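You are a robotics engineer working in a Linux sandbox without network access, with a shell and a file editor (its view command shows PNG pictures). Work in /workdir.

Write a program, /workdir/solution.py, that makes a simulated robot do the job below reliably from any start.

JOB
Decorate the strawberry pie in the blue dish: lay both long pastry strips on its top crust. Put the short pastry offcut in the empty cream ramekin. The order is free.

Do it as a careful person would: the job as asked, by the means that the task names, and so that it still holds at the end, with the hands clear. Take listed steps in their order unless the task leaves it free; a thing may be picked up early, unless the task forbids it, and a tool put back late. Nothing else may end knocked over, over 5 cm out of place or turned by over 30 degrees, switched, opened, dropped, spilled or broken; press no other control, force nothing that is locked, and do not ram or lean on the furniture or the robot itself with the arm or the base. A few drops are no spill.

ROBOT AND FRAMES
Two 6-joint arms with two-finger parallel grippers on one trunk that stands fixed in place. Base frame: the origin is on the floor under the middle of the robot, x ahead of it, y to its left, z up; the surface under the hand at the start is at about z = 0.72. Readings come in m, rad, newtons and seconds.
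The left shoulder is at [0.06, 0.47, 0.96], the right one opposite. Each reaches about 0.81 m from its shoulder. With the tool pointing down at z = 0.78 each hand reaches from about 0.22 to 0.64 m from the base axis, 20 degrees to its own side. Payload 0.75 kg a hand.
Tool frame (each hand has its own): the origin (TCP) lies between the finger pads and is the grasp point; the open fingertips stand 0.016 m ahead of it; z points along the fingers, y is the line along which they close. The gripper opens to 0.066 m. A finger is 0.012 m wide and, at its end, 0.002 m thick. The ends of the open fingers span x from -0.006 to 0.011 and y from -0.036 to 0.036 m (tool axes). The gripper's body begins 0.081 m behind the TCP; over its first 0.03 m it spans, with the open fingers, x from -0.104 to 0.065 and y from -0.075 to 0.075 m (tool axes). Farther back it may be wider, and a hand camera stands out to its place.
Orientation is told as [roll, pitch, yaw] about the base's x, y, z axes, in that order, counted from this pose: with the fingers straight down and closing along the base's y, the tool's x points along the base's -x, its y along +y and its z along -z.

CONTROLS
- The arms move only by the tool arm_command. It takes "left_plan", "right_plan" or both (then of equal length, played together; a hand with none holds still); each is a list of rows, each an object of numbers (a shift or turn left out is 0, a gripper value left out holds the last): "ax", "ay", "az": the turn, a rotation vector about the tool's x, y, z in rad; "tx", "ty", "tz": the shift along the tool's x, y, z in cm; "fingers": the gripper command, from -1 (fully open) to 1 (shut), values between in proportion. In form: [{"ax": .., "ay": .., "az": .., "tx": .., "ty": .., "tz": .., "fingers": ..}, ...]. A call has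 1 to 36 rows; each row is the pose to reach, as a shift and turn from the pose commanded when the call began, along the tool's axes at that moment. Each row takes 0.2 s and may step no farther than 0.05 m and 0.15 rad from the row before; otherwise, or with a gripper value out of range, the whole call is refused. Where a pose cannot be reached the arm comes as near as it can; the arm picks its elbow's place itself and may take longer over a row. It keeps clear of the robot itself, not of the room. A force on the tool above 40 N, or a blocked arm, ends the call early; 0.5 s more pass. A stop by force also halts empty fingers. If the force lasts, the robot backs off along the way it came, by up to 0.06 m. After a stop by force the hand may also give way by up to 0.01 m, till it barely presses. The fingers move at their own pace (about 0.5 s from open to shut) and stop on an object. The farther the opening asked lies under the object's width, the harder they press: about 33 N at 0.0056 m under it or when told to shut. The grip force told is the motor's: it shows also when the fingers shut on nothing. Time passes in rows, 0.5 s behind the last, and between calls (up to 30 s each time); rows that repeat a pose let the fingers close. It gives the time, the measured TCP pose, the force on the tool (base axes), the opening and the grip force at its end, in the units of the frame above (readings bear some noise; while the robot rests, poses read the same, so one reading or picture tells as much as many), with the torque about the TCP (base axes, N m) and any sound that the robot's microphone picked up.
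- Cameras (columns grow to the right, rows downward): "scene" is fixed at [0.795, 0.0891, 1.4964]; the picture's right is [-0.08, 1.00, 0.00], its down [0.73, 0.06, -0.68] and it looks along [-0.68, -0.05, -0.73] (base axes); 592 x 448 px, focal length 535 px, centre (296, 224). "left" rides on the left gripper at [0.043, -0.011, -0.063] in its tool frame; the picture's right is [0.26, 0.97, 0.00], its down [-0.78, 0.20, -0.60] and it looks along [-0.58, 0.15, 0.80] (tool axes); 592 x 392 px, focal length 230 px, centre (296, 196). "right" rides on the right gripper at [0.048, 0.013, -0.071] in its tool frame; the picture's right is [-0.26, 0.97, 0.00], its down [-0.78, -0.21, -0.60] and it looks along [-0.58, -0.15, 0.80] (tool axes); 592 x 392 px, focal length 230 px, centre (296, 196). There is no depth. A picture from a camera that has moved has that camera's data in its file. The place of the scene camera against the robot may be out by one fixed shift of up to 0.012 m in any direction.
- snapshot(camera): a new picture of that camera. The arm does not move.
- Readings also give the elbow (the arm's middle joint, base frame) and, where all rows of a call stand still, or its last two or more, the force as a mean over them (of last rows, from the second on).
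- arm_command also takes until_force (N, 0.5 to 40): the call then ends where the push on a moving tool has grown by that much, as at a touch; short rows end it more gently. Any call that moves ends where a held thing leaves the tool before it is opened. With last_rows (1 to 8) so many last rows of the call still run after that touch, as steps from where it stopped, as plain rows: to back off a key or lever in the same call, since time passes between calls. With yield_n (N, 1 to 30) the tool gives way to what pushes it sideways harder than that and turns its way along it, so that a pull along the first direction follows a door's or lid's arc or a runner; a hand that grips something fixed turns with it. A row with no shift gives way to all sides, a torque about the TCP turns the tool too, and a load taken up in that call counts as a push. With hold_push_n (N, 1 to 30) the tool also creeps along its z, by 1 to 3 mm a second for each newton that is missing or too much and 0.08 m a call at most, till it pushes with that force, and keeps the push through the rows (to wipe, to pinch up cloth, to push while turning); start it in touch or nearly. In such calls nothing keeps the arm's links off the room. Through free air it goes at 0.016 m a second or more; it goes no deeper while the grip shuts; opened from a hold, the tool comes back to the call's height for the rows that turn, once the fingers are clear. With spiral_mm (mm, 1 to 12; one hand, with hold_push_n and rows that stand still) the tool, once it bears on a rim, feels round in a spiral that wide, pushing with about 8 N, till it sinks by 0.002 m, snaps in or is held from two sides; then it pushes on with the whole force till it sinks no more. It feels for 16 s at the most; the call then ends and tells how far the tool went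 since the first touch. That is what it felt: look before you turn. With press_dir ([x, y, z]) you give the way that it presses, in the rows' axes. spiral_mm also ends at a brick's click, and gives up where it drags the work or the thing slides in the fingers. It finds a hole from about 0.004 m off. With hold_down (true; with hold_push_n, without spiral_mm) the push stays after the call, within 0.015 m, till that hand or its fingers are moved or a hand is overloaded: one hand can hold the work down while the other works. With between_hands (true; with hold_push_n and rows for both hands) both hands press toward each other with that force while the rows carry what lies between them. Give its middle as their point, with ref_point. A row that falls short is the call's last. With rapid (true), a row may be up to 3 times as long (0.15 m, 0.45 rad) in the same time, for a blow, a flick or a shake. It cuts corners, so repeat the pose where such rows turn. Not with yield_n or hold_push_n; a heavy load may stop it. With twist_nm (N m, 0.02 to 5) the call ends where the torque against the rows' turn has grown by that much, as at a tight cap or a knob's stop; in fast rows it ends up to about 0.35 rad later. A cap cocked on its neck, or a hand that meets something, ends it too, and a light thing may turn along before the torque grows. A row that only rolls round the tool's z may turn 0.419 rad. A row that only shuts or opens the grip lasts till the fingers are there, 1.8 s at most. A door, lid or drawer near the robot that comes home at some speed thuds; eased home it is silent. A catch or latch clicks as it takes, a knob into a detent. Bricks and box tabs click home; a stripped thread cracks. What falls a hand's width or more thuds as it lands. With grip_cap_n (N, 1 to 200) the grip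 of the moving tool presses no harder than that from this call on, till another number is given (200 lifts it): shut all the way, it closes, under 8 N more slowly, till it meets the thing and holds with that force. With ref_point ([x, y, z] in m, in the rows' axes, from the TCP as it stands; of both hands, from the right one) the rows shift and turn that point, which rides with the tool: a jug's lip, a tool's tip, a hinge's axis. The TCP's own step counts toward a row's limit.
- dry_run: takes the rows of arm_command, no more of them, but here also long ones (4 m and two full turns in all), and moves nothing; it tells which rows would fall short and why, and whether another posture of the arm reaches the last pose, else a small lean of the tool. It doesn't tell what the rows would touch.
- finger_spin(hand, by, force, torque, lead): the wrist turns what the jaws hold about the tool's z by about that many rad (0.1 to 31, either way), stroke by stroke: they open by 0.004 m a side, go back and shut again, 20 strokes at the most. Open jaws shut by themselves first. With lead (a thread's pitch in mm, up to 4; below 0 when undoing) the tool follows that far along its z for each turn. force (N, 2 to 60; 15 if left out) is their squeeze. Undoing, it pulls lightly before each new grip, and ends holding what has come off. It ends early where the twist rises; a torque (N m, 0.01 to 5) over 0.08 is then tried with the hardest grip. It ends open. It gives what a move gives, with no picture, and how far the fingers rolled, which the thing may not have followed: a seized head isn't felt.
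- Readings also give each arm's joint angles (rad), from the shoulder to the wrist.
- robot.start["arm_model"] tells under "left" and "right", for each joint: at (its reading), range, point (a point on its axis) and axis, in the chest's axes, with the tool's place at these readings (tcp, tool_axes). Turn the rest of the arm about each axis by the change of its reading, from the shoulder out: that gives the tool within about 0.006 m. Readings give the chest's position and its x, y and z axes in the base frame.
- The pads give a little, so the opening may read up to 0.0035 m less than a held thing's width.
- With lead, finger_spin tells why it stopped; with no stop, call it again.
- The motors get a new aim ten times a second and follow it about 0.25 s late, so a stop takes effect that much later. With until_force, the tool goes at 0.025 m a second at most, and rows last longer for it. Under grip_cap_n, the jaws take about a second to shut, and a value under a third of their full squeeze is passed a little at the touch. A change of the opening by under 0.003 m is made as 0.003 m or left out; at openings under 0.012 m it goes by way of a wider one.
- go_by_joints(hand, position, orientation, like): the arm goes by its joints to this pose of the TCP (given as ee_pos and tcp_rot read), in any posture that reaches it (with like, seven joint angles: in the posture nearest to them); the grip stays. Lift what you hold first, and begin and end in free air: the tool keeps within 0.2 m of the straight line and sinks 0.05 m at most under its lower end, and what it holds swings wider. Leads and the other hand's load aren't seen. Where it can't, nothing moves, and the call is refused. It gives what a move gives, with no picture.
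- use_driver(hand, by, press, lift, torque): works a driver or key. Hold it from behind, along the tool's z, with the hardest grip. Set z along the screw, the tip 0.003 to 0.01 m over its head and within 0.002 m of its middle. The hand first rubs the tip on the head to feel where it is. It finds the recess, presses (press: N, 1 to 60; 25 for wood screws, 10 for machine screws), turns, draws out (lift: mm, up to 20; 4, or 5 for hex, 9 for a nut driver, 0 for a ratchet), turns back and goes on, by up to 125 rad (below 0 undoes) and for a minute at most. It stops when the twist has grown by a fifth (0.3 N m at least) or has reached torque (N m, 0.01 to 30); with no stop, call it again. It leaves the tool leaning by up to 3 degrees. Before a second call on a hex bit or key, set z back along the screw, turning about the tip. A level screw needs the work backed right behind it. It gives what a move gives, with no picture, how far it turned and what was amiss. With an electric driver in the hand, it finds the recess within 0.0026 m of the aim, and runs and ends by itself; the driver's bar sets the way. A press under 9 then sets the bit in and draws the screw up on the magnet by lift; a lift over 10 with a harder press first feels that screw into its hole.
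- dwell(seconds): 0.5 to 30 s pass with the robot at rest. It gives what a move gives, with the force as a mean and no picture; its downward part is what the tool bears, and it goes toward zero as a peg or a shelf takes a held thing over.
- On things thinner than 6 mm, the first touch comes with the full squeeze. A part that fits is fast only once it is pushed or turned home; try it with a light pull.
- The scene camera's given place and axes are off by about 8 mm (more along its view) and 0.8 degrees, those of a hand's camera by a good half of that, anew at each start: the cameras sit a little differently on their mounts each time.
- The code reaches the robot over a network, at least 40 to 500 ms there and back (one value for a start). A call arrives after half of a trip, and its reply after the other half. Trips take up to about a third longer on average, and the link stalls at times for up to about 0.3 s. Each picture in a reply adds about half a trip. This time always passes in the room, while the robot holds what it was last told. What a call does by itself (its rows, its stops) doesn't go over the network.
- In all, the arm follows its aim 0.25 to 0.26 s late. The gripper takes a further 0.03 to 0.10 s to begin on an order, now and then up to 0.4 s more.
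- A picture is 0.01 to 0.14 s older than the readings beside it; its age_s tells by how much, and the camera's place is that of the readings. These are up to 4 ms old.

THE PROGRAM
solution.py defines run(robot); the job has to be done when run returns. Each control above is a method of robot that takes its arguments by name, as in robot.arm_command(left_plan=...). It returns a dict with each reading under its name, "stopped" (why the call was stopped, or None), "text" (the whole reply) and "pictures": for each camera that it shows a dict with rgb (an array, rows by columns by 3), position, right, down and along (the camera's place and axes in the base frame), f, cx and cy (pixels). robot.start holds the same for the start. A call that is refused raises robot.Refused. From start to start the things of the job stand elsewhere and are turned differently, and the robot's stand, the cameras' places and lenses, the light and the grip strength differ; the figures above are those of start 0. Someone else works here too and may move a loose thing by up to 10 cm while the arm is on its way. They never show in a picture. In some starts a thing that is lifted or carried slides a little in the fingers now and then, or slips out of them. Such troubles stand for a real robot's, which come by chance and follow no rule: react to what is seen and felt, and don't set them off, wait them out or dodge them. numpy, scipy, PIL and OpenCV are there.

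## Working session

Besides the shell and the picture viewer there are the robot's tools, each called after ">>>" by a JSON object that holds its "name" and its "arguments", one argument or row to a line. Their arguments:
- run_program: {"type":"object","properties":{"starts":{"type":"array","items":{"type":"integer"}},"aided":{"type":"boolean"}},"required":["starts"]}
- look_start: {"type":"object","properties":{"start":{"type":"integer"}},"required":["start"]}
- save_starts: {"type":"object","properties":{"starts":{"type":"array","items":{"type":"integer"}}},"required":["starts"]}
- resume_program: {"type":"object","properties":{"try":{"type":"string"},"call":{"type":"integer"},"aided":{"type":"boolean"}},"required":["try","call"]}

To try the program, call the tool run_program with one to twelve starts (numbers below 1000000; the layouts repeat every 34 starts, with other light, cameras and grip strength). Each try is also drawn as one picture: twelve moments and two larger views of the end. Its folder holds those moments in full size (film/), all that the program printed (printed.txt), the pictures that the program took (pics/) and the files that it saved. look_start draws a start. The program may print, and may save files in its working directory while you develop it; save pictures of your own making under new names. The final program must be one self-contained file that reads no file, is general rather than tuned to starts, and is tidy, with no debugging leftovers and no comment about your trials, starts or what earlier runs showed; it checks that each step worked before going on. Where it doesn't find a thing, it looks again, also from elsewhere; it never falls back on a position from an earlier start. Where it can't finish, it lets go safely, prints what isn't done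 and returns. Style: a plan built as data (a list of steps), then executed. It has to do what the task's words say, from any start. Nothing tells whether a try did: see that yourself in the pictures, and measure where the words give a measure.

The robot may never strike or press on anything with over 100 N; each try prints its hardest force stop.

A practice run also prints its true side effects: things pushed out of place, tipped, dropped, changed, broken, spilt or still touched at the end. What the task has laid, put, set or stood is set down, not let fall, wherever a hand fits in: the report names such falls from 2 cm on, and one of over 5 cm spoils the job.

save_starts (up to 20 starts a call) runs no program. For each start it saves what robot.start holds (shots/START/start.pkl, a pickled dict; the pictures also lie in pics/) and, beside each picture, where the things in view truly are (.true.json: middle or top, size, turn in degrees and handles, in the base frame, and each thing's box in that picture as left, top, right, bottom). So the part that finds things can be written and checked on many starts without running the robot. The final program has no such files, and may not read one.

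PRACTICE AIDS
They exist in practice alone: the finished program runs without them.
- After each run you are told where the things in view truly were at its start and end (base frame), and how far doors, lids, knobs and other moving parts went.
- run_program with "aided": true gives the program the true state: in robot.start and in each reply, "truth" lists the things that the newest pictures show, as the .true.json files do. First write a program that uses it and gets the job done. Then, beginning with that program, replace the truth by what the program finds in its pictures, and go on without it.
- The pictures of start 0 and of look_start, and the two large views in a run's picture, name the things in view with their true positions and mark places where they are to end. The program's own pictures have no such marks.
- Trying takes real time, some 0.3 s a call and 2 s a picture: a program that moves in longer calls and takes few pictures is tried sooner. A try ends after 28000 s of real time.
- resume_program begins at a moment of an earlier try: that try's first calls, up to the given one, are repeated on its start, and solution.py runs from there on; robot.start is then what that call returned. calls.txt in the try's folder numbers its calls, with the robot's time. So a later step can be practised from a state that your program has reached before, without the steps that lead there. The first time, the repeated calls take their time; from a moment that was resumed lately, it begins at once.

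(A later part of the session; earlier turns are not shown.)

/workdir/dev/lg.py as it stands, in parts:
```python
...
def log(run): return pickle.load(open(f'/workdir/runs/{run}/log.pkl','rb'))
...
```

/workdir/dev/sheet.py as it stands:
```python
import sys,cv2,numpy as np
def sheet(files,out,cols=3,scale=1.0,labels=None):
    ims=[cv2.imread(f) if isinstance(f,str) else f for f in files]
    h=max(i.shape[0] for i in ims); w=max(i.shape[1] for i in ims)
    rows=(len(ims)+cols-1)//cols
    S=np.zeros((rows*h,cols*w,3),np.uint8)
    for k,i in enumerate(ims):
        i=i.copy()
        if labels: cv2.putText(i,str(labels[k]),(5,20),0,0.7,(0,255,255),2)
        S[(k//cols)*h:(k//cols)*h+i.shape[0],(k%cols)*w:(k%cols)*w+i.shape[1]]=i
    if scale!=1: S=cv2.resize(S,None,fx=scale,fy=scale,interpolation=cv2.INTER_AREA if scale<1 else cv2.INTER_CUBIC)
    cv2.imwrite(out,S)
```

```bash
cd /workdir; cat dev/src/c_job.py
```

```text
# ---------------------------------------------------------------------------------------- steps

GOALS = {"offcut": RAMEKIN, "strip": PIE}
WANTED = {"offcut": 1, "strip": 2}
DELIVERY = ("pinch", "carry_to_goal", "lay_in_goal")
ROUNDS, MOST_HANDLING = 18, 7
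SCENE_ERROR = 0.04
# Where the left hand looks for what the scene camera does not show; the right hand mirrors it.
LOOKOUTS = np.array([[0.28, 0.14, TABLE + 0.2], [0.28, 0.42, TABLE + 0.2], [0.45, 0.2, TABLE + 0.2]])
HOVER_HEIGHTS = (0.11, 0.04)
APPROACH_OPENING, LEAST_OPENING = 0.026, 0.005
PINCH_OFFSET = 0.005  # from a strip's middle
UNLOAD = 0.005
SQUEEZE = 0.25  # of the pastry's width; a harder pinch frays it and makes it cling
LEAST_SQUEEZE = 0.0028
# A leaning hand pinches with the fingers' corners: (lean, further share of the width to squeeze).
LEANING_SQUEEZE = np.array([[0.0, 0.0], [0.15, 0.1], [0.4, 0.1], [0.55, 0.37]])
SQUEEZE_IN_DENT = 0.0023
SQUEEZE_PER_MISS = {"offcut": 0.002, "strip": 0.0012}
LANES = (0.037, -0.037, 0.0)  # beside the middle of the pie, one for each strip set down
WIPE_FORCES = (2.5, 3, 4, 4, 5, 5, 5, 5)  # newtons; soft food dents under more
WIPE_TURN = 2.7  # from one wipe's direction to the next
# A hanging strip is drawn out flat as it comes down. Each waypoint is (distance from its place,
# height), and grows by LAYING_GROWTH times the pinch's offset from the strip's middle.
LAYING_PATH = np.array([[0.010, 0.041], [-0.001, 0.025], [0.0, 0.016]])
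LAYING_GROWTH = np.array([[2.0, 1.45], [1.1, 0.55], [0.0, 0.0]])
UPRIGHT = Stance(0.0, 0.0)


@dataclass(frozen=True)
class Step:
    """One entry of the plan: a method of Job, the hand, and the piece as it lies or is to lie."""
    action: str
    hand: str
    piece: Piece


@dataclass(frozen=True)
class Load:
    """What a hand holds: the piece and the scene as they were, the pinch's offset from its middle, and its lean."""
    piece: Piece
    scene: View
    offset: float
    lean: float
    resting_place: tuple = None  # the place and the vessel, once it has been set down


def laying_path(xy, floor, stance, offset):
    """Return the waypoints that lay a strip with its middle at a place, the longer end first."""
    back, height = (LAYING_PATH + abs(offset) * LAYING_GROWTH).T
    return np.column_stack([xy + np.outer(offset - np.sign(offset) * back, direction(stance.heading)), floor + height])


def given_benefit(piece):
    """Return a piece as near to a shoulder as the scene camera's error allows."""
    hand = min(SHOULDERS, key=lambda hand: distance(piece.xy, SHOULDERS[hand][:2]))
    return replace(piece, xy=piece.xy - SCENE_ERROR * direction(bearing(hand, piece.xy)))


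def pastry_at_fingers(arm):
    """Tell if pastry shows at the finger ends.

    In a pinch it is known by its colour. Open fingers are moved between two pictures instead:
    even a thread that clings moves with them, while the background stays.
    """
    opening, other = arm.opening, None
    if opening > APPROACH_OPENING - 0.003:
        arm.set_opening(opening + 0.012)
        other = arm.look(level=False)
        arm.set_opening(opening)
    view = arm.look(level=False)
    pixels = beyond_fingers(view, arm.tcp, arm.axes, arm.opening)
    if other:
        return count_changes(view, other, pixels) > 6
    return (read_pixels(view.yellow, pixels) > arm.load.piece.yellow - 0.08).sum() > 80


def count_near(xy, places, radius):
    return int(sum(distance(np.reshape(places, (-1, 2)), xy) < radius))


class Job:
    def __init__(self, robot):
        self.robot = robot
        self.arms = {hand: Arm(robot, hand) for hand in SHOULDERS}
        self.scene = View(robot.start["pictures"]["scene"])
        self.vessels = {}
        self.loose = []
        self.bare_table = np.empty((0, 2))
        self.known_ground = np.empty((0, 2))  # where pastry or bare table has been seen
        self.handled_spots = []  # where a piece was laid aside, or lay when a step with it failed
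        self.laid = dict.fromkeys(WANTED, 0)
        self.lanes = list(LANES)
        self.lane_heading = None

    # ---- surveying

    def look_at_scene(self):
        self.scene = View(self.robot.snapshot(camera="scene")["pictures"]["scene"])
        return self.scene

    def take_in(self, view, area, least_score):
        """Add to the map what a view shows within an area and the map still lacks."""
        for vessel in {PIE, RAMEKIN} - set(self.vessels):
            xy = find_vessel(view, vessel, area, least_score, from_afar=True)
            if xy is not None:
                self.vessels[vessel] = xy
        self.loose += self.new_pieces(view, area, FLAT)

    def new_pieces(self, view, area, least_width):
        taken = [(xy, vessel.radius + 0.01) for vessel, xy in self.vessels.items()]
        taken += [(piece.xy, 0.055) for piece in self.loose]
        return [piece for piece in find_pieces(view, area, 0.001, least_width)
                if (piece.clear or view is self.scene and count_near(piece.xy, self.known_ground, 0.05))
                and all(distance(piece.xy, xy) > radius for xy, radius in taken)]

    def map_is_complete(self):
        missing = sum(WANTED.values()) - sum(self.laid.values())
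        return missing == 0 or len(self.vessels) == 2 and len(self.loose) >= missing

    def survey(self):
        """Map the vessels and the loose pastry; the hands look about if something is missing."""
        for arm in self.arms.values():
            arm.travel(arm.home, UPRIGHT, opening=FULL_OPENING)
        earlier = {kind: [piece.xy for piece in self.loose if piece.kind == kind] for kind in WANTED}
        self.vessels, self.loose = {}, []
        self.take_in(self.look_at_scene(), WORK_AREA, 0.45)
        for spot in reversed(self.handled_spots):
            if not self.map_is_complete():
                crumpled = self.new_pieces(self.scene, around(spot, 0.1), CRUMPLED)
                self.loose += sorted(crumpled, key=lambda piece: distance(piece.xy, spot))[:1]
        for lookout in LOOKOUTS:
            for hand, arm in self.arms.items():
                if not self.map_is_complete():
                    self.clear_way_for(hand)
                    arm.travel(lookout * np.sign(SHOULDERS[hand]), UPRIGHT)
                    self.take_in(arm.look(), around(arm.tip[:2] + [0.1, 0], 0.24), 0.6)
        self.name_pieces(earlier)
        if self.loose:
            self.bare_table = find_bare_table(self.scene, self.loose[0].xy, 0.004)
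            self.known_ground = np.vstack([self.known_ground, self.bare_table, *(piece.xy for piece in self.loose)])

    def name_pieces(self, earlier):
        """Tell the offcut from the strips, and take back the count of any piece that lies loose."""
        def was_offcut(piece):
            return count_near(piece.xy, earlier["offcut"], 0.035) - count_near(piece.xy, earlier["strip"], 0.035)

        likeliest = sorted(self.loose, key=lambda piece: (piece.clear, piece.area))[-sum(WANTED.values()):]
        self.loose = sorted(likeliest, key=lambda piece: piece.area - 400e-6 * was_offcut(piece))
        if self.loose:
            first, strips_to_lay = self.loose[0], WANTED["strip"] - self.laid["strip"]
            signs = (first.small, was_offcut(first), not self.laid["offcut"], len(self.loose) > strips_to_lay)
            kinds = ["offcut"] * int(sum(signs) >= 2) + ["strip"] * WANTED["strip"]
            self.loose = [replace(piece, kind=kind) for piece, kind in zip(self.loose, kinds)]
        for kind, wanted in WANTED.items():
            self.laid[kind] = min(self.laid[kind], wanted - sum(piece.kind == kind for piece in self.loose))

    # ---- planning

    def plan(self):
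        """Return the steps for all loose pieces; those that have to be passed on or gave trouble come last."""
        routes = [self.route(piece) or self.route(given_benefit(piece))
                  for piece in sorted(self.loose, key=self.times_handled) if self.times_handled(piece) < MOST_HANDLING]
        return [step for steps in sorted(routes, key=len) for step in steps]

    def times_handled(self, piece):
        return count_near(piece.xy, self.handled_spots, 0.06)

    def route(self, piece):
        """Return the easiest steps that take a piece to its goal, or none if there is no way."""
        goal = GOALS[piece.kind]
        if goal not in self.vessels:
            return []
        taking = {hand: gripping_stance(hand, piece, self.vessels).strain for hand in self.arms}
        laying = {hand: best_stance(hand, at_height(self.vessels[goal], goal.floor), self.vessels).strain
                  for hand in self.arms}
        hand = min(self.arms, key=lambda hand: taking[hand] + laying[hand])
        if np.isfinite(taking[hand] + laying[hand]):
            return [Step(action, hand, piece) for action in DELIVERY]
        giver, taker = min(taking, key=taking.get), min(laying, key=laying.get)
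        passed = self.passing_place(piece, giver, taker) if np.isfinite(taking[giver] + laying[taker]) else None
        if passed is None:
            return []
        return [Step("pinch", giver, piece), Step("carry_across", giver, passed), Step("lay_on_table", giver, passed),
                *(Step(action, taker, passed) for action in DELIVERY)]

    def passing_place(self, piece, giver, taker):
        """Find how to lay a piece on the bare table so that both hands reach it, above all the taker."""
        reaches = {hand: distance(self.bare_table, shoulder[:2]) for hand, shoulder in SHOULDERS.items()}
        spots = self.bare_table[np.argsort(np.maximum(reaches[giver] - 0.09, reaches[taker]))[:180:9]]
        options = [replace(piece, xy=xy, angle=angle) for xy in spots for angle in HEADINGS[:len(HEADINGS) // 2]]
        lean = gripping_stance(giver, piece, self.vessels).lean
        costs = [0.2 * self.laying_stance(giver, option, lean).strain
                 + gripping_stance(taker, option, self.vessels).strain for option in options]
        return options[np.argmin(costs)] if np.isfinite(costs).any() else None

    def laying_stance(self, hand, piece, lean):
        """Choose the stance for laying a piece on the table; with the lean of its pinch it lands flat."""
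        tip, headings = at_height(piece.xy, TABLE), [piece.angle, piece.angle + np.pi]
        stance = best_stance(hand, tip, self.vessels, headings, leans=[lean])
        if np.isfinite(stance.strain):
            return stance
        stance = best_stance(hand, tip, self.vessels, headings)
        return replace(stance, strain=stance.strain + 50)

    # ---- acting

    def execute(self, step):
        try:
            self.clear_way_for(step.hand)
            getattr(self, step.action)(self.arms[step.hand], step.piece)
        except Setback:
            self.handled_spots.append(step.piece.xy)
            raise

    def clear_way_for(self, hand):
        for other, arm in self.arms.items():
            if other != hand and distance(arm.tip, PARKING[other]) > 0.03:
                arm.travel(PARKING[other], UPRIGHT)

    def empty_hands(self):
        """Let go of what has been set down, and lay back what is still carried; tell if the hands are empty."""
        for arm in 2 * list(self.arms.values()):
            try:
                if arm.load and arm.load.resting_place:
                    self.let_go(arm, arm.load)
                elif arm.load:
                    self.put_back(arm, arm.load.piece)
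            except (Setback, self.robot.Refused) as setback:
                print(f"Setback: {setback}.")
        return not any(arm.load for arm in self.arms.values())

    def put_back(self, arm, piece):
        arm.travel(at_height(piece.xy, BARE_TABLE.hover), gripping_stance(arm.hand, piece, self.vessels))
        if not self.is_empty(arm, piece.xy, BARE_TABLE):
            self.lay_on_table(arm, piece)

    # ---- taking a piece

    def see_piece(self, view, piece, within):
        """Find a piece again: one of its size within that distance, or else a doubtful one right at its place."""
        neighbours = [each.xy for each in self.loose if distance(each.xy, piece.xy) > 0.04]

        def unlike(other):
            return other.small != (piece.kind == "offcut")

        def could_be(other, doubtful):
            off = distance(other.xy, piece.xy)
            too_big = piece.kind == "offcut" and other.area > 850e-6
            near_enough = off < (min(within, 0.04) if doubtful or unlike(other) or not other.clear else within)
            return near_enough and not too_big and not count_near(other.xy, neighbours, min(off, 0.06))

        area = around(piece.xy, within + 0.06)
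        found = [other for other in find_pieces(view, area, 0.0007) if could_be(other, False)]
        if not found and self.times_handled(piece):
            found = [other for other in find_pieces(view, area, 0.0007, CRUMPLED) if could_be(other, True)]
        best = min(found, key=lambda other: distance(other.xy, piece.xy) + 0.1 * unlike(other), default=None)
        return best and replace(best, kind=piece.kind)

    def hover_over_piece(self, arm, piece):
        """Come down over a piece by stages, finding it anew each time; return it and the last view."""
        stage = 0
        for _ in range(7):
            stance = gripping_stance(arm.hand, piece, self.vessels)
            if not np.isfinite(stance.strain):
                raise Setback(f"the {piece.kind} is out of the {arm.hand} hand's reach")
            height = HOVER_HEIGHTS[stage]
            back = height * np.tan(stance.lean) + 0.01
            tip = at_height(piece.xy - back * direction(stance.heading), TABLE + height)
            if stage == 0 or abs(stance.heading - arm.stance.heading) > 0.6:
                arm.travel(tip, stance, opening=APPROACH_OPENING)
            else:
                arm.move(tip, stance, 0.006)
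            view = arm.look()
            if stage == 0 and RAMEKIN in self.vessels:
                self.see_vessel(view, RAMEKIN, least_score=0.6)  # the gripper's body has to stay clear of it
            seen = self.see_piece(view, piece, 0.145)
            if seen is None and stage == 0:
                break
            steady = seen is not None and distance(seen.xy, piece.xy) < (0.025 if stage else 0.06)
            piece = seen or piece
            if steady and stage:
                return piece, view
            stage = int(steady)
        raise Setback(f"the {piece.kind} is not where it was")

    def pinch(self, arm, piece):
        """Pinch a piece across its width: tighter with a leaning hand or after a miss, and anew if it is loose."""
        misses = self.times_handled(piece)
        piece, offset, width = self.straddle(arm, piece)
        slant = abs(arm.stance.lean - LEVEL_LEAN)
        tighter = width * np.interp(slant, *LEANING_SQUEEZE.T)
        scene = self.look_at_scene()
        opening = width - max(SQUEEZE * width, LEAST_SQUEEZE) - tighter - SQUEEZE_PER_MISS[piece.kind] * misses
        least = min(LEAST_OPENING, 0.4 * width)
        for tries_left in reversed(range(3 if slant < STEEP_LEAN else 1)):
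            if arm.squeeze(max(opening, least)) or opening < least or not tries_left:
                break
            arm.set_opening(APPROACH_OPENING)
            dent = width_at(arm.look(level=False), arm.tip[:2], arm.stance.heading)
            opening = np.clip(dent - SQUEEZE_IN_DENT - tighter, opening - 0.005, opening - 0.001)
        arm.load = Load(piece, scene, offset, arm.stance.lean)

    def straddle(self, arm, piece):
        """Stand the fingers on the table on both sides of a piece.

        Returns the piece as last seen, how far ahead of its middle they stand, and its width there.
        """
        piece, view = self.hover_over_piece(arm, piece)
        ahead = direction(arm.stance.heading)
        offset, spot = 0.0, piece.xy
        if piece.kind == "strip":
            # Just off the middle, so that one end hangs lower, and away from the gap under it.
            offsets = spread(0.016, 0.001)
            gap = offsets[room_from_gaps(view, piece.xy + offsets[:, None] * ahead).argmin()]
            offset = -np.copysign(PINCH_OFFSET, gap)
            spot = piece.xy + (offset + 0.005 * np.sin(arm.stance.lean)) * ahead
        arm.move(at_height(spot, TABLE + 0.016), within=0.005, pace=0.015)
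        close_up = self.see_piece(arm.look(level=False), piece, 0.02) or piece
        spot, width = close_up.section(spot, arm.stance.heading)
        if not arm.lower(spot, TABLE - 0.012) or arm.tip[2] > TABLE + 0.012:
            raise Setback("the fingers did not come to rest on the table")
        arm.command(UNLOAD * UP)  # only takes the weight off the fingers, as the joints are soft
        return piece, offset, width

    # ---- carrying it

    def carry_to_goal(self, arm, piece):
        vessel = GOALS[piece.kind]
        xy, stance = self.place_in(arm, vessel)
        if arm.load.offset:
            tip = laying_path(xy, vessel.floor, stance, arm.load.offset)[0]
        else:
            tip = at_height(xy, vessel.hover)
        self.carry(arm, tip, stance, vessel)

    def carry_across(self, arm, piece):
        stance = self.laying_stance(arm.hand, piece, arm.load.lean)
        self.carry(arm, at_height(piece.xy, BARE_TABLE.hover), stance, BARE_TABLE)

    def carry(self, arm, tip, stance, vessel):
        """Carry the load to a place over a vessel, and see that it has come along."""
        piece = arm.load.piece
        arm.swing(tip, stance)
        left = find_pieces(self.look_at_scene(), around(piece.xy, 0.12), 0.001)
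        if piece.kind == "offcut":
            left += find_pieces(self.scene, around(piece.xy, 0.12), 0.001, CRUMPLED)
        left_behind = count_near(piece.xy, [other.xy for other in left], 0.06)
        if left_behind and self.is_empty(arm, tip[:2], vessel):
            raise Setback(f"the {piece.kind} did not come up")

    def is_empty(self, arm, xy, vessel):
        """Check, low over a place in a vessel, that nothing hangs from the fingers."""
        upright, over = arm.stance, at_height(xy, vessel.glance)
        stance = glancing_stance(arm.hand, over, self.vessels, upright.heading, self.bare_table)
        arm.move(over, pace=0.015)
        arm.move(over + at_height((0.008 + 0.36 * vessel.radius) * direction(stance.heading), 0.0), stance, 0.006, 0.02)
        if not pastry_at_fingers(arm):
            arm.load = None
        arm.move(over, upright, pace=0.025)
        return arm.load is None

    # ---- laying it down

    def see_vessel(self, view, vessel, least_score=0.45):
        """Find a vessel again near its last place; tell if it was there."""
        xy = find_vessel(view, vessel, around(self.vessels[vessel], 0.14), least_score, from_afar=view is self.scene)
        if xy is not None:
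            self.vessels[vessel] = xy
        return xy is not None

    def line_up(self, arm, vessel):
        """Close in by sight on the place in a vessel that the next piece gets, with the stance for it."""
        for _ in range(10):
            low = arm.tip[2] < vessel.rim + 0.025
            from_hand = self.see_vessel(arm.look(level=vessel is RAMEKIN and not low), vessel)
            seen = from_hand or self.see_vessel(self.look_at_scene(), vessel)
            if not seen and arm.tip[2] > TRAVEL_HEIGHT - 0.015:
                raise Setback(f"the {vessel.name} is not where it was")
            xy, stance = self.place_in(arm, vessel)
            off = distance(xy, arm.tip[:2])
            if not from_hand:
                arm.travel(at_height(xy, TRAVEL_HEIGHT), stance)
            elif off > 0.06:
                arm.travel(at_height(xy, vessel.hover), stance)
            elif vessel is PIE or low and off < 0.01:
                return xy, stance
            else:
                arm.move(at_height(xy, vessel.rim + 0.014), stance, 0.006, 0.025)
        raise Setback(f"the {arm.hand} hand did not get over the {vessel.name}")

    def place_in(self, arm, vessel):
        """Return the place and the stance for the next piece; the strips lie side by side."""
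        xy, headings = self.vessels[vessel], HEADINGS
        if vessel is PIE:
            if self.lane_heading is None:
                self.lane_heading = self.easiest_stance(arm, at_height(xy, vessel.floor), headings).heading
            xy = xy + self.lanes[0] * direction(self.lane_heading + np.pi / 2)
            headings = self.lane_heading + np.array([0, np.pi])
        stance = self.easiest_stance(arm, at_height(xy, vessel.floor), headings)
        if vessel is RAMEKIN:
            xy = xy + 0.012 * np.tan(stance.lean) * direction(stance.heading)  # leaning fingers clear the near rim
        return xy, stance

    def easiest_stance(self, arm, tip, headings):
        stance = best_stance(arm.hand, tip, self.vessels, headings, (wrap(headings - arm.stance.heading) / 1.5) ** 2)
        if not np.isfinite(stance.strain):
            raise Setback(f"the {arm.hand} hand does not reach {np.round(tip, 2)}")
        return stance

    def lay_in_goal(self, arm, piece):
        vessel = GOALS[piece.kind]
        xy, stance = self.line_up(arm, vessel)
        if vessel is PIE:
            self.lanes.append(self.lanes.pop(0))
        self.set_down(arm, xy, stance, vessel)

    def lay_on_table(self, arm, piece):
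        """Lay the load on the middle of a slat, as near as can be to how the piece is to lie."""
        if distance(arm.tip[:2], piece.xy) > 0.05 or arm.tip[2] < BARE_TABLE.hover - 0.02:
            arm.travel(at_height(piece.xy, BARE_TABLE.hover), self.laying_stance(arm.hand, piece, arm.load.lean))
        places = cells_of(around(piece.xy, 0.028), 0.002).reshape(-1, 2)
        xy = places[(room_from_gaps(arm.look(), places) - 0.2 * distance(places, piece.xy)).argmax()]
        self.handled_spots.append(xy)
        self.set_down(arm, xy, self.laying_stance(arm.hand, replace(piece, xy=xy), arm.load.lean), BARE_TABLE)

    def set_down(self, arm, xy, stance, vessel):
        """Lower the load till it lies on a vessel's floor or on the table, and let go of it."""
        floor, offset = vessel.floor, arm.load.offset
        spot = xy + offset * direction(stance.heading)
        if offset:
            first, *others = laying_path(xy, floor, stance, offset)
            arm.move(first, stance, 0.006, 0.02)
            for waypoint in others:
                arm.command(waypoint - arm.tip, pace=0.006)
        elif vessel is BARE_TABLE:
            arm.move(at_height(spot, floor + 0.03), stance, 0.006, 0.02)
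        self.lower_into(arm, spot, vessel)
        arm.load = replace(arm.load, resting_place=(spot, vessel))
        self.let_go(arm, arm.load)

    def let_go(self, arm, load):
        """Leave a load where it has been set down; in its goal it counts once it is seen to lie there."""
        xy, vessel = load.resting_place
        arm.set_opening(vessel.release)
        self.work_free(arm, xy, vessel)
        if vessel is BARE_TABLE:
            return
        if vessel is PIE:
            arm.travel(PARKING[arm.hand], UPRIGHT)
            arrived = shows_on_pie(load.scene, self.look_at_scene(), xy)
        else:
            self.line_up(arm, vessel)
            arrived = shows_in_ramekin(arm.look(level=False), self.vessels[vessel])
        if not arrived:
            raise Setback(f"the {load.piece.kind} does not show at the {vessel.name}")
        self.laid[load.piece.kind] += 1

    def lower_into(self, arm, xy, vessel):
        arm.lower(xy, vessel.floor + 0.006 + 0.005 * abs(np.sin(arm.stance.lean)))
        if arm.tip[2] > vessel.floor + 0.025:
            raise Setback("the fingers were held up on their way down")

    def work_free(self, arm, xy, vessel):
        """Draw the open fingers away; pastry that clings to them is wiped off where it is to stay."""
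        for count, force in enumerate((None, *WIPE_FORCES)):
            if force:
                xy = self.line_up(arm, vessel)[0] if vessel is RAMEKIN else xy
                self.lower_into(arm, xy, vessel)
                arm.wipe(vessel.play * direction(arm.stance.heading + count * WIPE_TURN), force, vessel.floor - 0.008)
            arm.lift_clear(at_height(xy, max(vessel.floor + 0.035, vessel.rim + 0.012)))
            arm.sway(vessel.play)
            if self.is_empty(arm, xy, vessel):
                return
        raise Setback(f"the {arm.load.piece.kind} clings to the fingers")

    # ---- ending

    def withdraw(self):
        """Leave the hands clear; what they still carry is set down where they are."""
        for arm in self.arms.values():
            try:
                if arm.load and not arm.load.resting_place:
                    arm.lower(arm.tip[:2], TABLE + 0.01)
                    arm.set_opening(APPROACH_OPENING)
                arm.rise(TRAVEL_HEIGHT)
            except (Setback, self.robot.Refused) as setback:
                print(f"Setback: {setback}.")

    def report(self):
        for kind, wanted in WANTED.items():
            missing = wanted - self.laid[kind]
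            if missing:
                print(f"Not done: {missing} of {wanted} {kind}(s) not seen to lie at the {GOALS[kind].name}.")


def run(robot):
    job = Job(robot)
    for rounds_left in reversed(range(ROUNDS + 1)):
        try:
            job.survey()
            plan = job.plan() if rounds_left else []
            if not plan:
                break
            for step in plan:
                job.execute(step)
        except (Setback, robot.Refused) as setback:
            print(f"Setback: {setback}.")
            if not job.empty_hands():
                break
    job.withdraw()
    job.report()
```

```bash
cd /workdir; cat dev/src/a_see.py; cat dev/ed.py; cat dev/build.sh dev/bench.sh
```

```text
"""Lay two pastry strips on the pie's top crust and put the offcut in the cream ramekin.

The scene camera gives a rough map, from which a plan (a list of steps) is built. Each step is
steered and checked with the hand's own camera. After the plan, or after a step that failed, the
table is surveyed anew and whatever is still to do is planned again.

Units are metres and radians, in the base frame unless the tool's axes are named.
"""
from dataclasses import dataclass, replace

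import cv2
import numpy as np
from scipy.ndimage import grey_closing, map_coordinates
from scipy.spatial.transform import Rotation

TABLE = 0.72
PASTRY_TOP = TABLE + 0.003
SLAT_PITCHES = (0.04, 0.065)
TRAVEL_HEIGHT = TABLE + 0.145  # lets a hanging strip clear the pie's rim
WORK_AREA = ((0.14, -0.75), (0.95, 0.75))
FLAT, CRUMPLED = 0.0065, 0.0035  # the least width of pastry that lies flat, and that is crumpled or on edge

UP = np.array([0.0, 0.0, 1.0])
POINTING_DOWN = np.diag([-1.0, 1.0, -1.0])
FULL_OPENING = 0.066
# In the tool's axes: the point between the finger ends, and the edge of one finger end (with y
# counted outward from its pad).
TIP = np.array([0.003, 0.0, 0.016])
FINGER_EDGE = np.array([[0.0112, 0.0060, 0.0020], [0.0078, 0.0005, 0.0160],
                        [-0.0019, 0.0004, 0.0165], [-0.0096, 0.0026, 0.0005]])


@dataclass(frozen=True)
class Vessel:
    """A round thing that takes pastry; rim and floor are heights in the base frame."""
    name: str
    radius: float
    rim: float
    floor: float
    foot_radius: float  # 0 where the side differs in colour from the top
    hover: float  # the height at which the fingers arrive over it
    glance: float  # the height at which they are checked for pastry that clings
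    release: float  # how wide they may open in it
    play: float  # how far they may be swayed or wiped there


PIE = Vessel("pie", 0.124, rim=TABLE + 0.054, floor=TABLE + 0.055, foot_radius=0.0,
             hover=TABLE + 0.105, glance=TABLE + 0.12, release=0.05, play=0.024)
RAMEKIN = Vessel("ramekin", 0.0445, rim=TABLE + 0.044, floor=TABLE + 0.006, foot_radius=0.04,
                 hover=TABLE + 0.085, glance=TABLE + 0.074, release=0.028, play=0.017)
BARE_TABLE = Vessel("table", 0.045, rim=TABLE, floor=TABLE, foot_radius=0.0,
                    hover=TABLE + 0.07, glance=TABLE + 0.055, release=0.05, play=0.024)


@dataclass
class Piece:
    """A piece of pastry that lies loose; it is clear where bare table was seen all round it."""
    xy: np.ndarray
    angle: float
    area: float
    clear: bool
    cells: np.ndarray
    yellow: float  # as the camera that found it sees it
    kind: str = None

    @property
    def small(self):
        return self.area < 680e-6

    def section(self, spot, heading):
        """Return the middle and the width of the piece where fingers at a spot close on it."""
        across = direction(heading + np.pi / 2)
        apart = abs((self.cells - spot) @ direction(heading))
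        low, high = np.percentile((self.cells[apart < apart.min() + 0.005] - spot) @ across, [5, 95])
        return spot + across * (low + high) / 2, (high - low) / 0.9


# ------------------------------------------------------------------------------------- geometry

def unit(vectors):
    return vectors / np.linalg.norm(vectors, axis=-1, keepdims=True)


def direction(angle):
    return np.stack([np.cos(angle), np.sin(angle)], axis=-1)


def wrap(angle, period=2 * np.pi):
    return (angle + period / 2) % period - period / 2


def distance(a, b):
    return np.linalg.norm(np.subtract(a, b), axis=-1)


def turn(vector):
    return Rotation.from_rotvec(vector).as_matrix()


def turn_vector(matrix):
    return Rotation.from_matrix(matrix).as_rotvec()


def at_height(xy, z):
    return np.concatenate([xy, np.full(np.shape(xy)[:-1] + (1,), z)], axis=-1)


def grid(*ranges):
    return np.stack(np.meshgrid(*ranges, indexing="ij"), axis=-1)


def spread(half, step):
    return np.arange(-round(half / step), round(half / step) + 1) * step


def around(xy, half):
    return np.asarray(xy) - half, np.asarray(xy) + half


def cells_of(area, step):
    (x0, y0), (x1, y1) = area
    return grid(np.arange(x0, x1, step), np.arange(y0, y1, step))


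def disc(diameter, step):
    size = int(diameter / step) | 1
    return cv2.getStructuringElement(cv2.MORPH_ELLIPSE, (size, size))


def grow(mask, by, step):
    return cv2.dilate(mask.astype(np.uint8), disc(2 * by, step)) > 0


# --------------------------------------------------------------------------------------- seeing

class View:
    """A picture with its camera's pose, split into lightness, yellowness and redness."""

    def __init__(self, picture):
        self.rgb = np.asarray(picture["rgb"], np.uint8)
        self.position = np.array(picture["position"], float)
        self.axes = np.column_stack([picture[name] for name in ("right", "down", "along")])
        self.focal = picture["f"]
        self.centre = np.array([picture["cx"], picture["cy"]]) - 0.5
        smooth = cv2.GaussianBlur(self.rgb.astype(np.float32), (0, 0), 0.7)
        red, green, blue = cv2.split(np.log(smooth + 10))
        self.light = smooth.mean(axis=2) / max(np.percentile(smooth.mean(axis=2), 95), 1.0)
        self.glare = np.interp(smooth.mean(axis=2), (200, 235), (0.0, 1.0))
        self.yellow = green - blue
        self.red = red - green - np.percentile((red - green)[self.light > 0.4], 15)  # less the colour cast

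    def swing(self, rotation, pivot):
        self.position = pivot + rotation @ (self.position - pivot)
        self.axes = rotation @ self.axes

    def pixels(self, points):
        local = (points - self.position) @ self.axes
        return self.centre + self.focal * local[..., :2] / np.maximum(local[..., 2:], 1e-4)

    def rays(self, pixels):
        return unit(at_height((pixels - self.centre) / self.focal, 1.0) @ self.axes.T)

    def sample(self, image, points, outside=0.0):
        return read_pixels(image, self.pixels(points), outside)


def read_pixels(image, pixels, outside=0.0):
    return map_coordinates(image, [pixels[..., 1], pixels[..., 0]], order=1, cval=outside)


def fit_camera_mount(view, tcp, axes, opening):
    """Find how far a hand camera sits from its told place, from where it sees the finger ends.

    Returns the shift in the tool's axes and how clearly the fingers stood out (0 to 1).
    """
    shares = np.linspace(0.1, 0.9, 9)[:, None]
    points, normals = [], []
    for side in (-1, 1):
        edge = tcp + ((FINGER_EDGE + [0, opening / 2, 0]) * [1, side, 1]) @ axes.T
        for start, end in zip(edge, edge[1:]):
            along = unit(view.pixels(end) - view.pixels(start))
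            points.extend(start + shares * (end - start))
            normals.extend([side * np.array([-along[1], along[0]])] * len(shares))
    points, normals = np.array(points), np.array(normals)
    shade = np.log(view.light + 0.05)
    best = np.zeros(3)
    for half, step, band in ((0.012, 0.001, 2.5), (0.0015, 0.00025, 1.2)):
        across = spread(half, step)
        shifts = best + grid(across, across, 2 * across).reshape(-1, 3) @ view.axes.T
        pixels = view.pixels(points - shifts[:, None])
        contrast = read_pixels(shade, pixels + band * normals) - read_pixels(shade, pixels - band * normals)
        scores = np.tanh(contrast).mean(axis=1)
        best = shifts[scores.argmax()]
    return axes.T @ best, scores.max()


def fit_table_tilt(view):
    """Return the turn that makes the table level in this view, or None if too little of it shows.

    The gaps between the slats are parallel, which gives the slope along them, and evenly
    spaced, which gives the slope across them.
    """
    lines = cv2.createLineSegmentDetector().detect(cv2.cvtColor(view.rgb, cv2.COLOR_RGB2GRAY))[0]
    if lines is None:
        return None
    ends = lines.reshape(-1, 2, 2)
    rays = view.rays(ends)
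    lengths, middles = distance(ends[:, 0], ends[:, 1]), unit(rays.sum(axis=1))
    height = view.position[2] - TABLE
    near = (lengths > 18) & (-middles[:, 2] > height / np.hypot(height, 0.38))
    if near.sum() < 12:
        return None
    lengths, middles, normals = lengths[near], middles[near], unit(np.cross(rays[near, 0], rays[near, 1]))

    def agreement(ways):
        miss = (ways @ normals.T) / np.sqrt(1.001 - (ways @ middles.T) ** 2)
        return np.exp(-(miss / 0.012) ** 2)

    bearing, slope = grid(np.arange(0, np.pi, 0.009), spread(0.2, 0.009)).reshape(-1, 2).T
    ways = unit(np.column_stack([direction(bearing), slope]))
    along = ways[(agreement(ways) @ lengths).argmax()]
    for _ in range(4):
        along = np.linalg.eigh((normals.T * agreement(along) * lengths ** 2) @ normals)[1][:, 0]
    gaps = agreement(along) > 0.2
    if gaps.sum() < 12 or lengths[gaps].sum() < 1500:
        return None

    across = unit(np.cross(UP, along))
    up = np.cross(along, across)
    angles = np.arctan2(middles[gaps] @ across, -middles[gaps] @ up)
    dark_side = np.sign(np.cross(normals[gaps], middles[gaps]) @ along)
    weights = np.sqrt(lengths[gaps]) / np.sqrt(lengths[gaps]).sum()
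    slope, pitch = grid(spread(0.2, 0.002), np.geomspace(*SLAT_PITCHES, 150)).reshape(-1, 2).T
    phases = np.exp(2j * np.pi * height * np.tan(angles - slope[:, None]) / pitch[:, None])
    evenness = sum(np.abs(phases @ (weights * (dark_side == side))) for side in (-1, 1))
    if evenness.max() < 0.85:
        return None
    slope = slope[evenness.argmax()]
    return turn(np.cross(up * np.cos(slope) - across * np.sin(slope), UP))


def room_from_gaps(view, places):
    """Tell how far each of some neighbouring places lies from the middle of a gap between slats."""
    middle, steps = places.mean(axis=0), spread(0.1, 0.001)
    ways = direction(np.radians(np.arange(0, 180, 1.5)))
    frames = np.stack([ways, ways[:, ::-1] * [-1, 1]], axis=1)
    points = middle + grid(steps, spread(0.08, 0.008)) @ frames[:, None]
    shade = np.log(view.sample(view.light, at_height(points, TABLE)) + 0.05)
    depths = np.minimum(grey_closing(shade, (1, 13, 1)) - shade, 0.7).mean(axis=2)
    best = depths.var(axis=1).argmax()
    pitches = np.linspace(*SLAT_PITCHES, 100)
    waves = np.exp(2j * np.pi * steps / pitches[:, None]) @ np.maximum(depths[best] - np.median(depths[best]), 0) ** 2
    pitch, wave = pitches[abs(waves).argmax()], waves[abs(waves).argmax()]
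    return abs(wrap((places - middle) @ ways[best] - np.angle(wave) / (2 * np.pi) * pitch, pitch))


def find_pieces(view, area, step, least_width=FLAT):
    """Find the loose pastry in an area: small patches, yellower than the plain top around them."""
    cells = cells_of(area, step)
    points = at_height(cells, PASTRY_TOP)
    light, yellow, red = (view.sample(image, points) for image in (view.light, view.yellow, view.red))
    bleach = 1 / (1 + 0.8 * view.sample(view.glare, points))
    seen = light > 0.16
    if not seen.any():
        return []
    usual = np.median(yellow[seen])
    coded = np.clip(np.where(seen, yellow - usual, 0) * 400 + 128, 0, 255).astype(np.uint8)
    ground = usual + (cv2.medianBlur(coded, int(0.05 / step) | 1).astype(float) - 128) / 400
    excess = (yellow - ground) / bleach
    pastry = (seen & (excess > 0.09) & (red < 0.35)).astype(np.uint8)
    cores = cv2.morphologyEx(pastry, cv2.MORPH_OPEN, disc(least_width, step))
    count, labels = cv2.connectedComponents(pastry & cv2.dilate(cores, disc(0.018, step)))
    candidates = []
    for label in range(1, count):
        patch = (labels == label) & (cores > 0)
        size = patch.sum() * step ** 2
        if 4.5 * least_width ** 2 < size < 1700e-6 and np.median(excess[patch]) > 0.115:
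            offsets = cells[patch] - cells[patch].mean(axis=0)
            axis = np.linalg.eigh(offsets.T @ offsets)[1][:, 1]
            length, width = np.ptp(offsets @ axis) + step, np.ptp(offsets @ [-axis[1], axis[0]]) + step
            longest = 0.045 + 10 * least_width  # what is narrower and longer is a gap between slats
            if 2.5 * least_width < length < longest and width < 0.05 and least_width < size / length < 0.026:
                candidates.append((patch, np.arctan2(axis[1], axis[0]), size))
    taken = grow(np.isin(labels, [labels[patch][0] for patch, _, _ in candidates]) & (cores > 0), 0.004, step)
    pieces = []
    for patch, angle, size in candidates:
        ring = grow(patch, 0.0075 + least_width, step) & ~taken
        paler = yellow < np.median((yellow - 0.08 * bleach)[patch])
        plain = ring & seen & paler & (red < np.median(red[patch]) + 0.1)
        darkness = np.median(light[ring]) / np.median(light[patch])
        in_gap = least_width < FLAT and darkness > 1.8
        if plain.sum() > max(0.8 * (ring & seen).sum(), 0.3 * ring.sum()) and not in_gap:
            clear = 0.9 < darkness < 1.3 and plain.sum() > 0.92 * ring.sum()
            pieces.append(Piece(cells[patch].mean(axis=0), angle, size, clear, cells[patch], np.median(yellow[patch])))
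    return pieces


def find_bare_table(view, near, step):
    """Return the places around a piece of pastry that have 6 cm of bare table on every side."""
    cells = cells_of(around(near, 0.4), step)
    points = at_height(cells, TABLE)
    light, yellow, red = (view.sample(image, points) for image in (view.light, view.yellow, view.red))
    sample = (abs(distance(cells, near) - 0.04) < 0.015) & (light > 0.16)
    if not sample.any():
        return np.empty((0, 2))
    bare = (light > 0.45 * np.median(light[sample])) & (yellow < np.median(yellow[sample]) + 0.06) \
        & (red < np.median(red[sample]) + 0.06)
    bare = cv2.morphologyEx(bare.astype(np.uint8), cv2.MORPH_CLOSE, disc(0.016, step))
    return cells[cv2.erode(bare, disc(0.12, step), borderValue=0) > 0]


def width_at(view, xy, heading):
    """Measure the pastry that lies along a heading, at a place between the open fingers."""
    across = spread(0.012, 0.0002)
    frame = direction(heading + np.array([0, np.pi / 2]))
    points = at_height(xy + grid(spread(0.003, 0.001), across) @ frame, PASTRY_TOP)
    yellow, lit = view.sample(view.yellow, points), view.sample(view.light, points) > 0.16
    halfway = (np.median(yellow[:, abs(across) < 0.002]) + np.median(view.yellow[view.light > 0.7])) / 2
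    return np.median(((yellow > halfway) & lit).sum(axis=1)) * 0.0002


def beyond_fingers(view, tcp, axes, opening):
    """Return the pixels just beyond the finger ends, where pastry that hangs from them shows."""
    ends = view.pixels(tcp + (FINGER_EDGE[1] + [0, opening / 2, 0]) * [[1, -1, 1], [1, 1, 1]] @ axes.T)
    along = unit(ends[1] - ends[0])
    band = grid(np.arange(-30, 31), np.arange(5, 12)) @ [along, (along[1], -along[0])]
    return (ends[:, None, None] + band).reshape(-1, 2)


def count_changes(view, other, pixels):
    """Count at how many of some pixels two pictures from one place differ, allowing for the arm's creep."""
    first, second = (np.log(cv2.GaussianBlur(each.rgb.astype(np.float32), (0, 0), 0.8) + 25) for each in (view, other))
    second += np.median(first - second, axis=(0, 1))
    shifted = pixels + grid(spread(5, 1), spread(5, 1)).reshape(-1, 1, 2)
    square, excesses = np.ones((3, 3)), []
    for a, b in zip(cv2.split(first), cv2.split(second)):
        for sign in (-1, 1):
            excesses.append(read_pixels(sign * a, pixels) - read_pixels(cv2.dilate(sign * b, square), shifted))
            excesses.append(read_pixels(sign * b, shifted) - read_pixels(cv2.dilate(sign * a, square), pixels))
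    return (np.max(excesses, axis=0) > 0.1).sum(axis=1).min()


def shows_in_ramekin(view, xy):
    """Tell if a narrow patch of the ramekin's floor is more orange than its surroundings, as pastry is."""
    cells = cells_of(around(xy, 0.036), 0.001)
    orange = cv2.GaussianBlur(view.sample(view.yellow + view.red, at_height(cells, RAMEKIN.floor)), (0, 0), 1)
    ridges = cv2.morphologyEx(orange, cv2.MORPH_TOPHAT, disc(0.027, 0.001))[distance(cells, xy) < 0.028]
    return np.percentile(ridges, 96) - np.median(ridges) > 0.055


def shows_on_pie(before, after, xy):
    """Tell if the crust has changed around a place; a strip differs from it only by its shading."""
    cells = cells_of(around(xy, 0.05), 0.001)
    points = at_height(cells[distance(cells, xy) < 0.05], PIE.floor)
    change = np.log((after.sample(after.light, points) + 0.05) / (before.sample(before.light, points) + 0.05))
    return (abs(change - np.median(change)) > 0.07).sum() > 80


def outline_scores(view, vessel, centres, band):
    """Tell for each centre how well a yellowish outline of the vessel's shape stands there."""
    normals = direction(np.linspace(0, 2 * np.pi, 48, endpoint=False))
    edge = centres[:, None] + vessel.radius * normals
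    if vessel.foot_radius:
        eye, scale = view.position[:2], (view.position[2] - vessel.rim) / (view.position[2] - TABLE)
        foot = eye + (centres[:, None] + vessel.foot_radius * normals - eye) * scale
        edge = np.where(((foot - edge) * normals).sum(axis=-1, keepdims=True) > 0, foot, edge)
    lit = np.where((view.light > 0.2) & (view.red < 0.35), view.yellow, np.nan)
    surroundings = lit if vessel.foot_radius else view.yellow
    inside, middle, outside = (view.sample(image, at_height(edge + offset * normals, vessel.rim), np.nan)
                               for image, offset in ((lit, -band), (lit, -0.5 * vessel.radius), (surroundings, band)))
    contrast = np.tanh((np.fmin(inside, middle + 0.03) - outside) / 0.12)
    seen = ~np.isnan(inside + outside)
    return np.where(seen, contrast, 0).sum(axis=1) / np.maximum(seen.sum(axis=1), 0.35 * len(normals)) \
        * (0.7 + 0.3 * seen.mean(axis=1))


def could_be_ramekin(view, centres):
    """Tell for each centre if white table lies around it, and if it is less red than wood or the floor."""
    normals = direction(np.linspace(0, 2 * np.pi, 24, endpoint=False))
    outside = at_height(centres[:, None] + 0.075 * normals, TABLE)
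    inside = at_height(centres[:, None] + np.vstack([0.02 * normals, 0.036 * normals]), RAMEKIN.rim)
    tint = view.yellow - np.median(view.yellow[view.light > 0.8])
    white = view.sample(1.0 * (view.light > 0.5) * (tint < 0.07), outside)
    cream = view.sample((view.light > 0.2) * (tint > 0.07) * np.sign(0.155 - view.red), inside)
    return (white.mean(axis=1) > 0.22) & (cream.mean(axis=1) > 0.1)


def find_vessel(view, vessel, area, least_score=0.45, from_afar=False):
    """Return the middle of the pie or the ramekin within an area, or None."""
    band = 0.003 + 0.05 * vessel.radius
    centres = cells_of(area, 0.006).reshape(-1, 2)
    scores = outline_scores(view, vessel, centres, band + 0.002)
    if from_afar and vessel is RAMEKIN:
        scores *= could_be_ramekin(view, centres)
    centres = cells_of(around(centres[scores.argmax()], 0.008), 0.001).reshape(-1, 2)
    scores = outline_scores(view, vessel, centres, band)
    top = scores > scores.max() - 0.03
    return centres[top].mean(axis=0) if scores.max() > least_score else None
def sub(path, old, new):
    s=open(path).read(); assert s.count(old)==1,(path,old[:60],s.count(old)); open(path,'w').write(s.replace(old,new))
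def between(path, a, b, new):
    s=open(path).read(); i=s.index(a); j=s.index(b,i) if b else len(s); open(path,'w').write(s[:i]+new+s[j:])
A,B,C='/workdir/dev/src/a_see.py','/workdir/dev/src/b_arm.py','/workdir/dev/src/c_job.py'
#!/bin/bash
cd /workdir/dev/src
cat a_see.py b_arm.py c_job.py > ../core.py
if [ "$1" = final ]; then cp ../core.py /workdir/solution.py; else cat ../core.py z_dev.py > /workdir/solution.py; fi
python3 -m py_compile /workdir/solution.py && wc -l /workdir/solution.py; rm -rf /workdir/__pycache__
#!/bin/bash
cd /workdir/dev/src; cat a_see.py b_arm.py c_job.py $(for f in "$@"; do echo $f.py; done) z_dev.py > /workdir/solution.py; python3 -m py_compile /workdir/solution.py; rm -rf /workdir/__pycache__; date
```

```bash
cd /workdir; cat dev/src/probe.py; cat dev/pose.py; ls -d */ | head -30; ls tries 2>/dev/null | tail -12
```

```text
# ---- development probes
def _state(arm, r=None):
    r = r or arm.robot.snapshot(camera=arm.hand)
    T = [t for t in r.get("truth", []) if t["name"] in ("pastry strip", "pastry offcut")]
    if not T: return "?"
    t = max(T, key=lambda t: t["top_z"] - 0.3 * max(distance(t["centre"][:2], arm.tip[:2]) - 0.03, 0)); c = np.array(t["corners"])
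    d = distance(t["centre"][:2], arm.tip[:2])
    if d > 0.11: return "gone"
    held = t["top_z"] > arm.tip[2] - 0.012
    return ("H" if held else "f") + f"{distance(c[:, None], c).max()*1000:.0f}" + ("" if held or t["centre"][2] < 0.76 else f"^{t['top_z']*1000-775:.0f}")
def _wrap(cls, name, after=None, before=None):
    f = getattr(cls, name)
    def g(*a, **k):
        if before: before(*a)
        r = f(*a, **k)
        if after: after(r, *a)
        return r
    g.__name__ = name; setattr(cls, name, g)
_say = lambda *a: print(*a, end=" ")
_AIDED = lambda arm: "truth" in arm.robot.start
def _before(job, arm, p):
    if "vary" in globals(): vary(job, arm, p)
_wrap(Job, "straddle", lambda r, job, arm, p: _say(f"{p.kind[0]}{p.xy[0]*100:.0f}{arm.hand[0].upper()}" + (f" l{np.degrees(arm.stance.lean):.0f}" if abs(arm.stance.lean - 0.03) > 0.03 else "") + (f" @{r[1]*1000:.0f}" if abs(r[1]) > 0.006 else "") + f" {r[2]*1000:.1f}"), _before)
_wrap(Arm, "squeeze", lambda r, arm, w: _say(f">{w*1000:.1f}" + ("" if r else "!")))
_wrap(Job, "set_down", before=lambda job, arm, xy, st, v: _say(">" + v.name[0], _state(arm) if _AIDED(arm) else ""))
_wrap(Job, "lay_in_goal", lambda r, job, arm, p: print("ok"))
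_wrap(Arm, "wipe", lambda r, arm, *a: _say("w"))
_checks = []
_paf = pastry_at_fingers
def pastry_at_fingers(arm):
    n = len(arm.robot.log); s = _paf(arm); R = [r for name, k, r in arm.robot.log[n:] if name == "snapshot"]
    st = _state(arm, R[-1]) if _AIDED(arm) else ""
    view = arm.look(R[-1]["pictures"][arm.hand], level=False)
    zone = beyond_fingers(view, arm.tcp, arm.axes, arm.opening); hit = s
    s = count_changes(view, View(R[0]["pictures"][arm.hand]), zone) if len(R) > 1 else (read_pixels(view.yellow, zone) > arm.load.piece.yellow - 0.08).sum()
    _checks.append(dict(rgbs=[r["pictures"][arm.hand]["rgb"] for r in R], zone=beyond_fingers(view, arm.tcp, arm.axes, arm.opening), state=st, score=s, ref=arm.load.piece.yellow))
    _pickle.dump(_checks, open("checks.pkl", "wb")); _say(f"{st}:{s:.0f}")
    return hit
import sys; sys.path.insert(0,'/workdir/dev')
from lg import *
import core
run,a,b=sys.argv[1],int(sys.argv[2]),int(sys.argv[3])
for i,(n,k,r) in enumerate(log(run)):
    if a<=i<=b and n=='arm_command':
        h='left' if 'left_plan' in k else 'right'; A=core.Rotation.from_euler('xyz',r[h+'_tcp_rot']).as_matrix()@core.POINTING_DOWN; p=np.array(r[h+'_ee_pos']); row=k[h+'_plan'][-1]
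        note=[l for l in r['text'].split('\n') if 'short' in l or 'reach' in l]
        print(i,k['tag'].split('/')[-2],len(k[h+'_plan']),np.round([row.get(a,0)*10 for a in ('tx','ty','tz')]).astype(int),np.round((p+A@core.TIP)*1000).astype(int),'h%.2f l%.2f'%(core.wrap(np.arctan2(A[1,1],A[0,1])-np.pi/2),np.arccos(-A[2,2])),'R%.0f'%(1000*core.distance(p+A@core.WRIST,core.SHOULDERS[h])),np.round(r[h+'_wrist_force']).astype(int),np.round(r[h+'_joint angles'],2)[[0,1,3,4,5,6]] if len(sys.argv)>4 else '',note[0][:100] if note else '')
dev/
pics/
runs/
shots/
start0/
```

```bash
cd /workdir; ls runs | tail -10; cat runs/070*153*/printed.txt | head -40; python3 - <<'E'
import sys; sys.path.insert(0,'dev')
from lg import *
import glob
L=log('070_start153')
prev=None
for i,(n,k,r) in enumerate(L):
    t=k.get('tag','')
    s='/'.join(t.split('/')[:3])
    if s!=prev: print(i,n,t); prev=s
E
```

```text
069_start210
069_start211
070_start115
070_start120
070_start153
070_start174
070_start204
070_start208
070_start209
070_start210
s65L l24 17.4 >11.3! >10.3 >p H40 H108:82 w H110:27 w H108:31 w f48^12:0 ok
s58L l16 13.2 >8.6 >p H28 f48^12:0 ok
o67L l42 14.4 >5.5! >t H28 Setback: the left hand did not get to [ 0.51 -0.04  0.75].
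Setback: the left hand did not get to [ 0.53 -0.04  0.86].
Setback: the left hand did not get to [ 0.53 -0.03  0.86].
Setback: the left hand did not get to [ 0.5  -0.    0.86].
Not done: 1 of 1 offcut(s) not seen to lie at the ramekin.
calls 278 real 1318Traceback (most recent call last):
  File "<stdin>", line 7, in <module>
AttributeError: 'NoneType' object has no attribute 'get'
```

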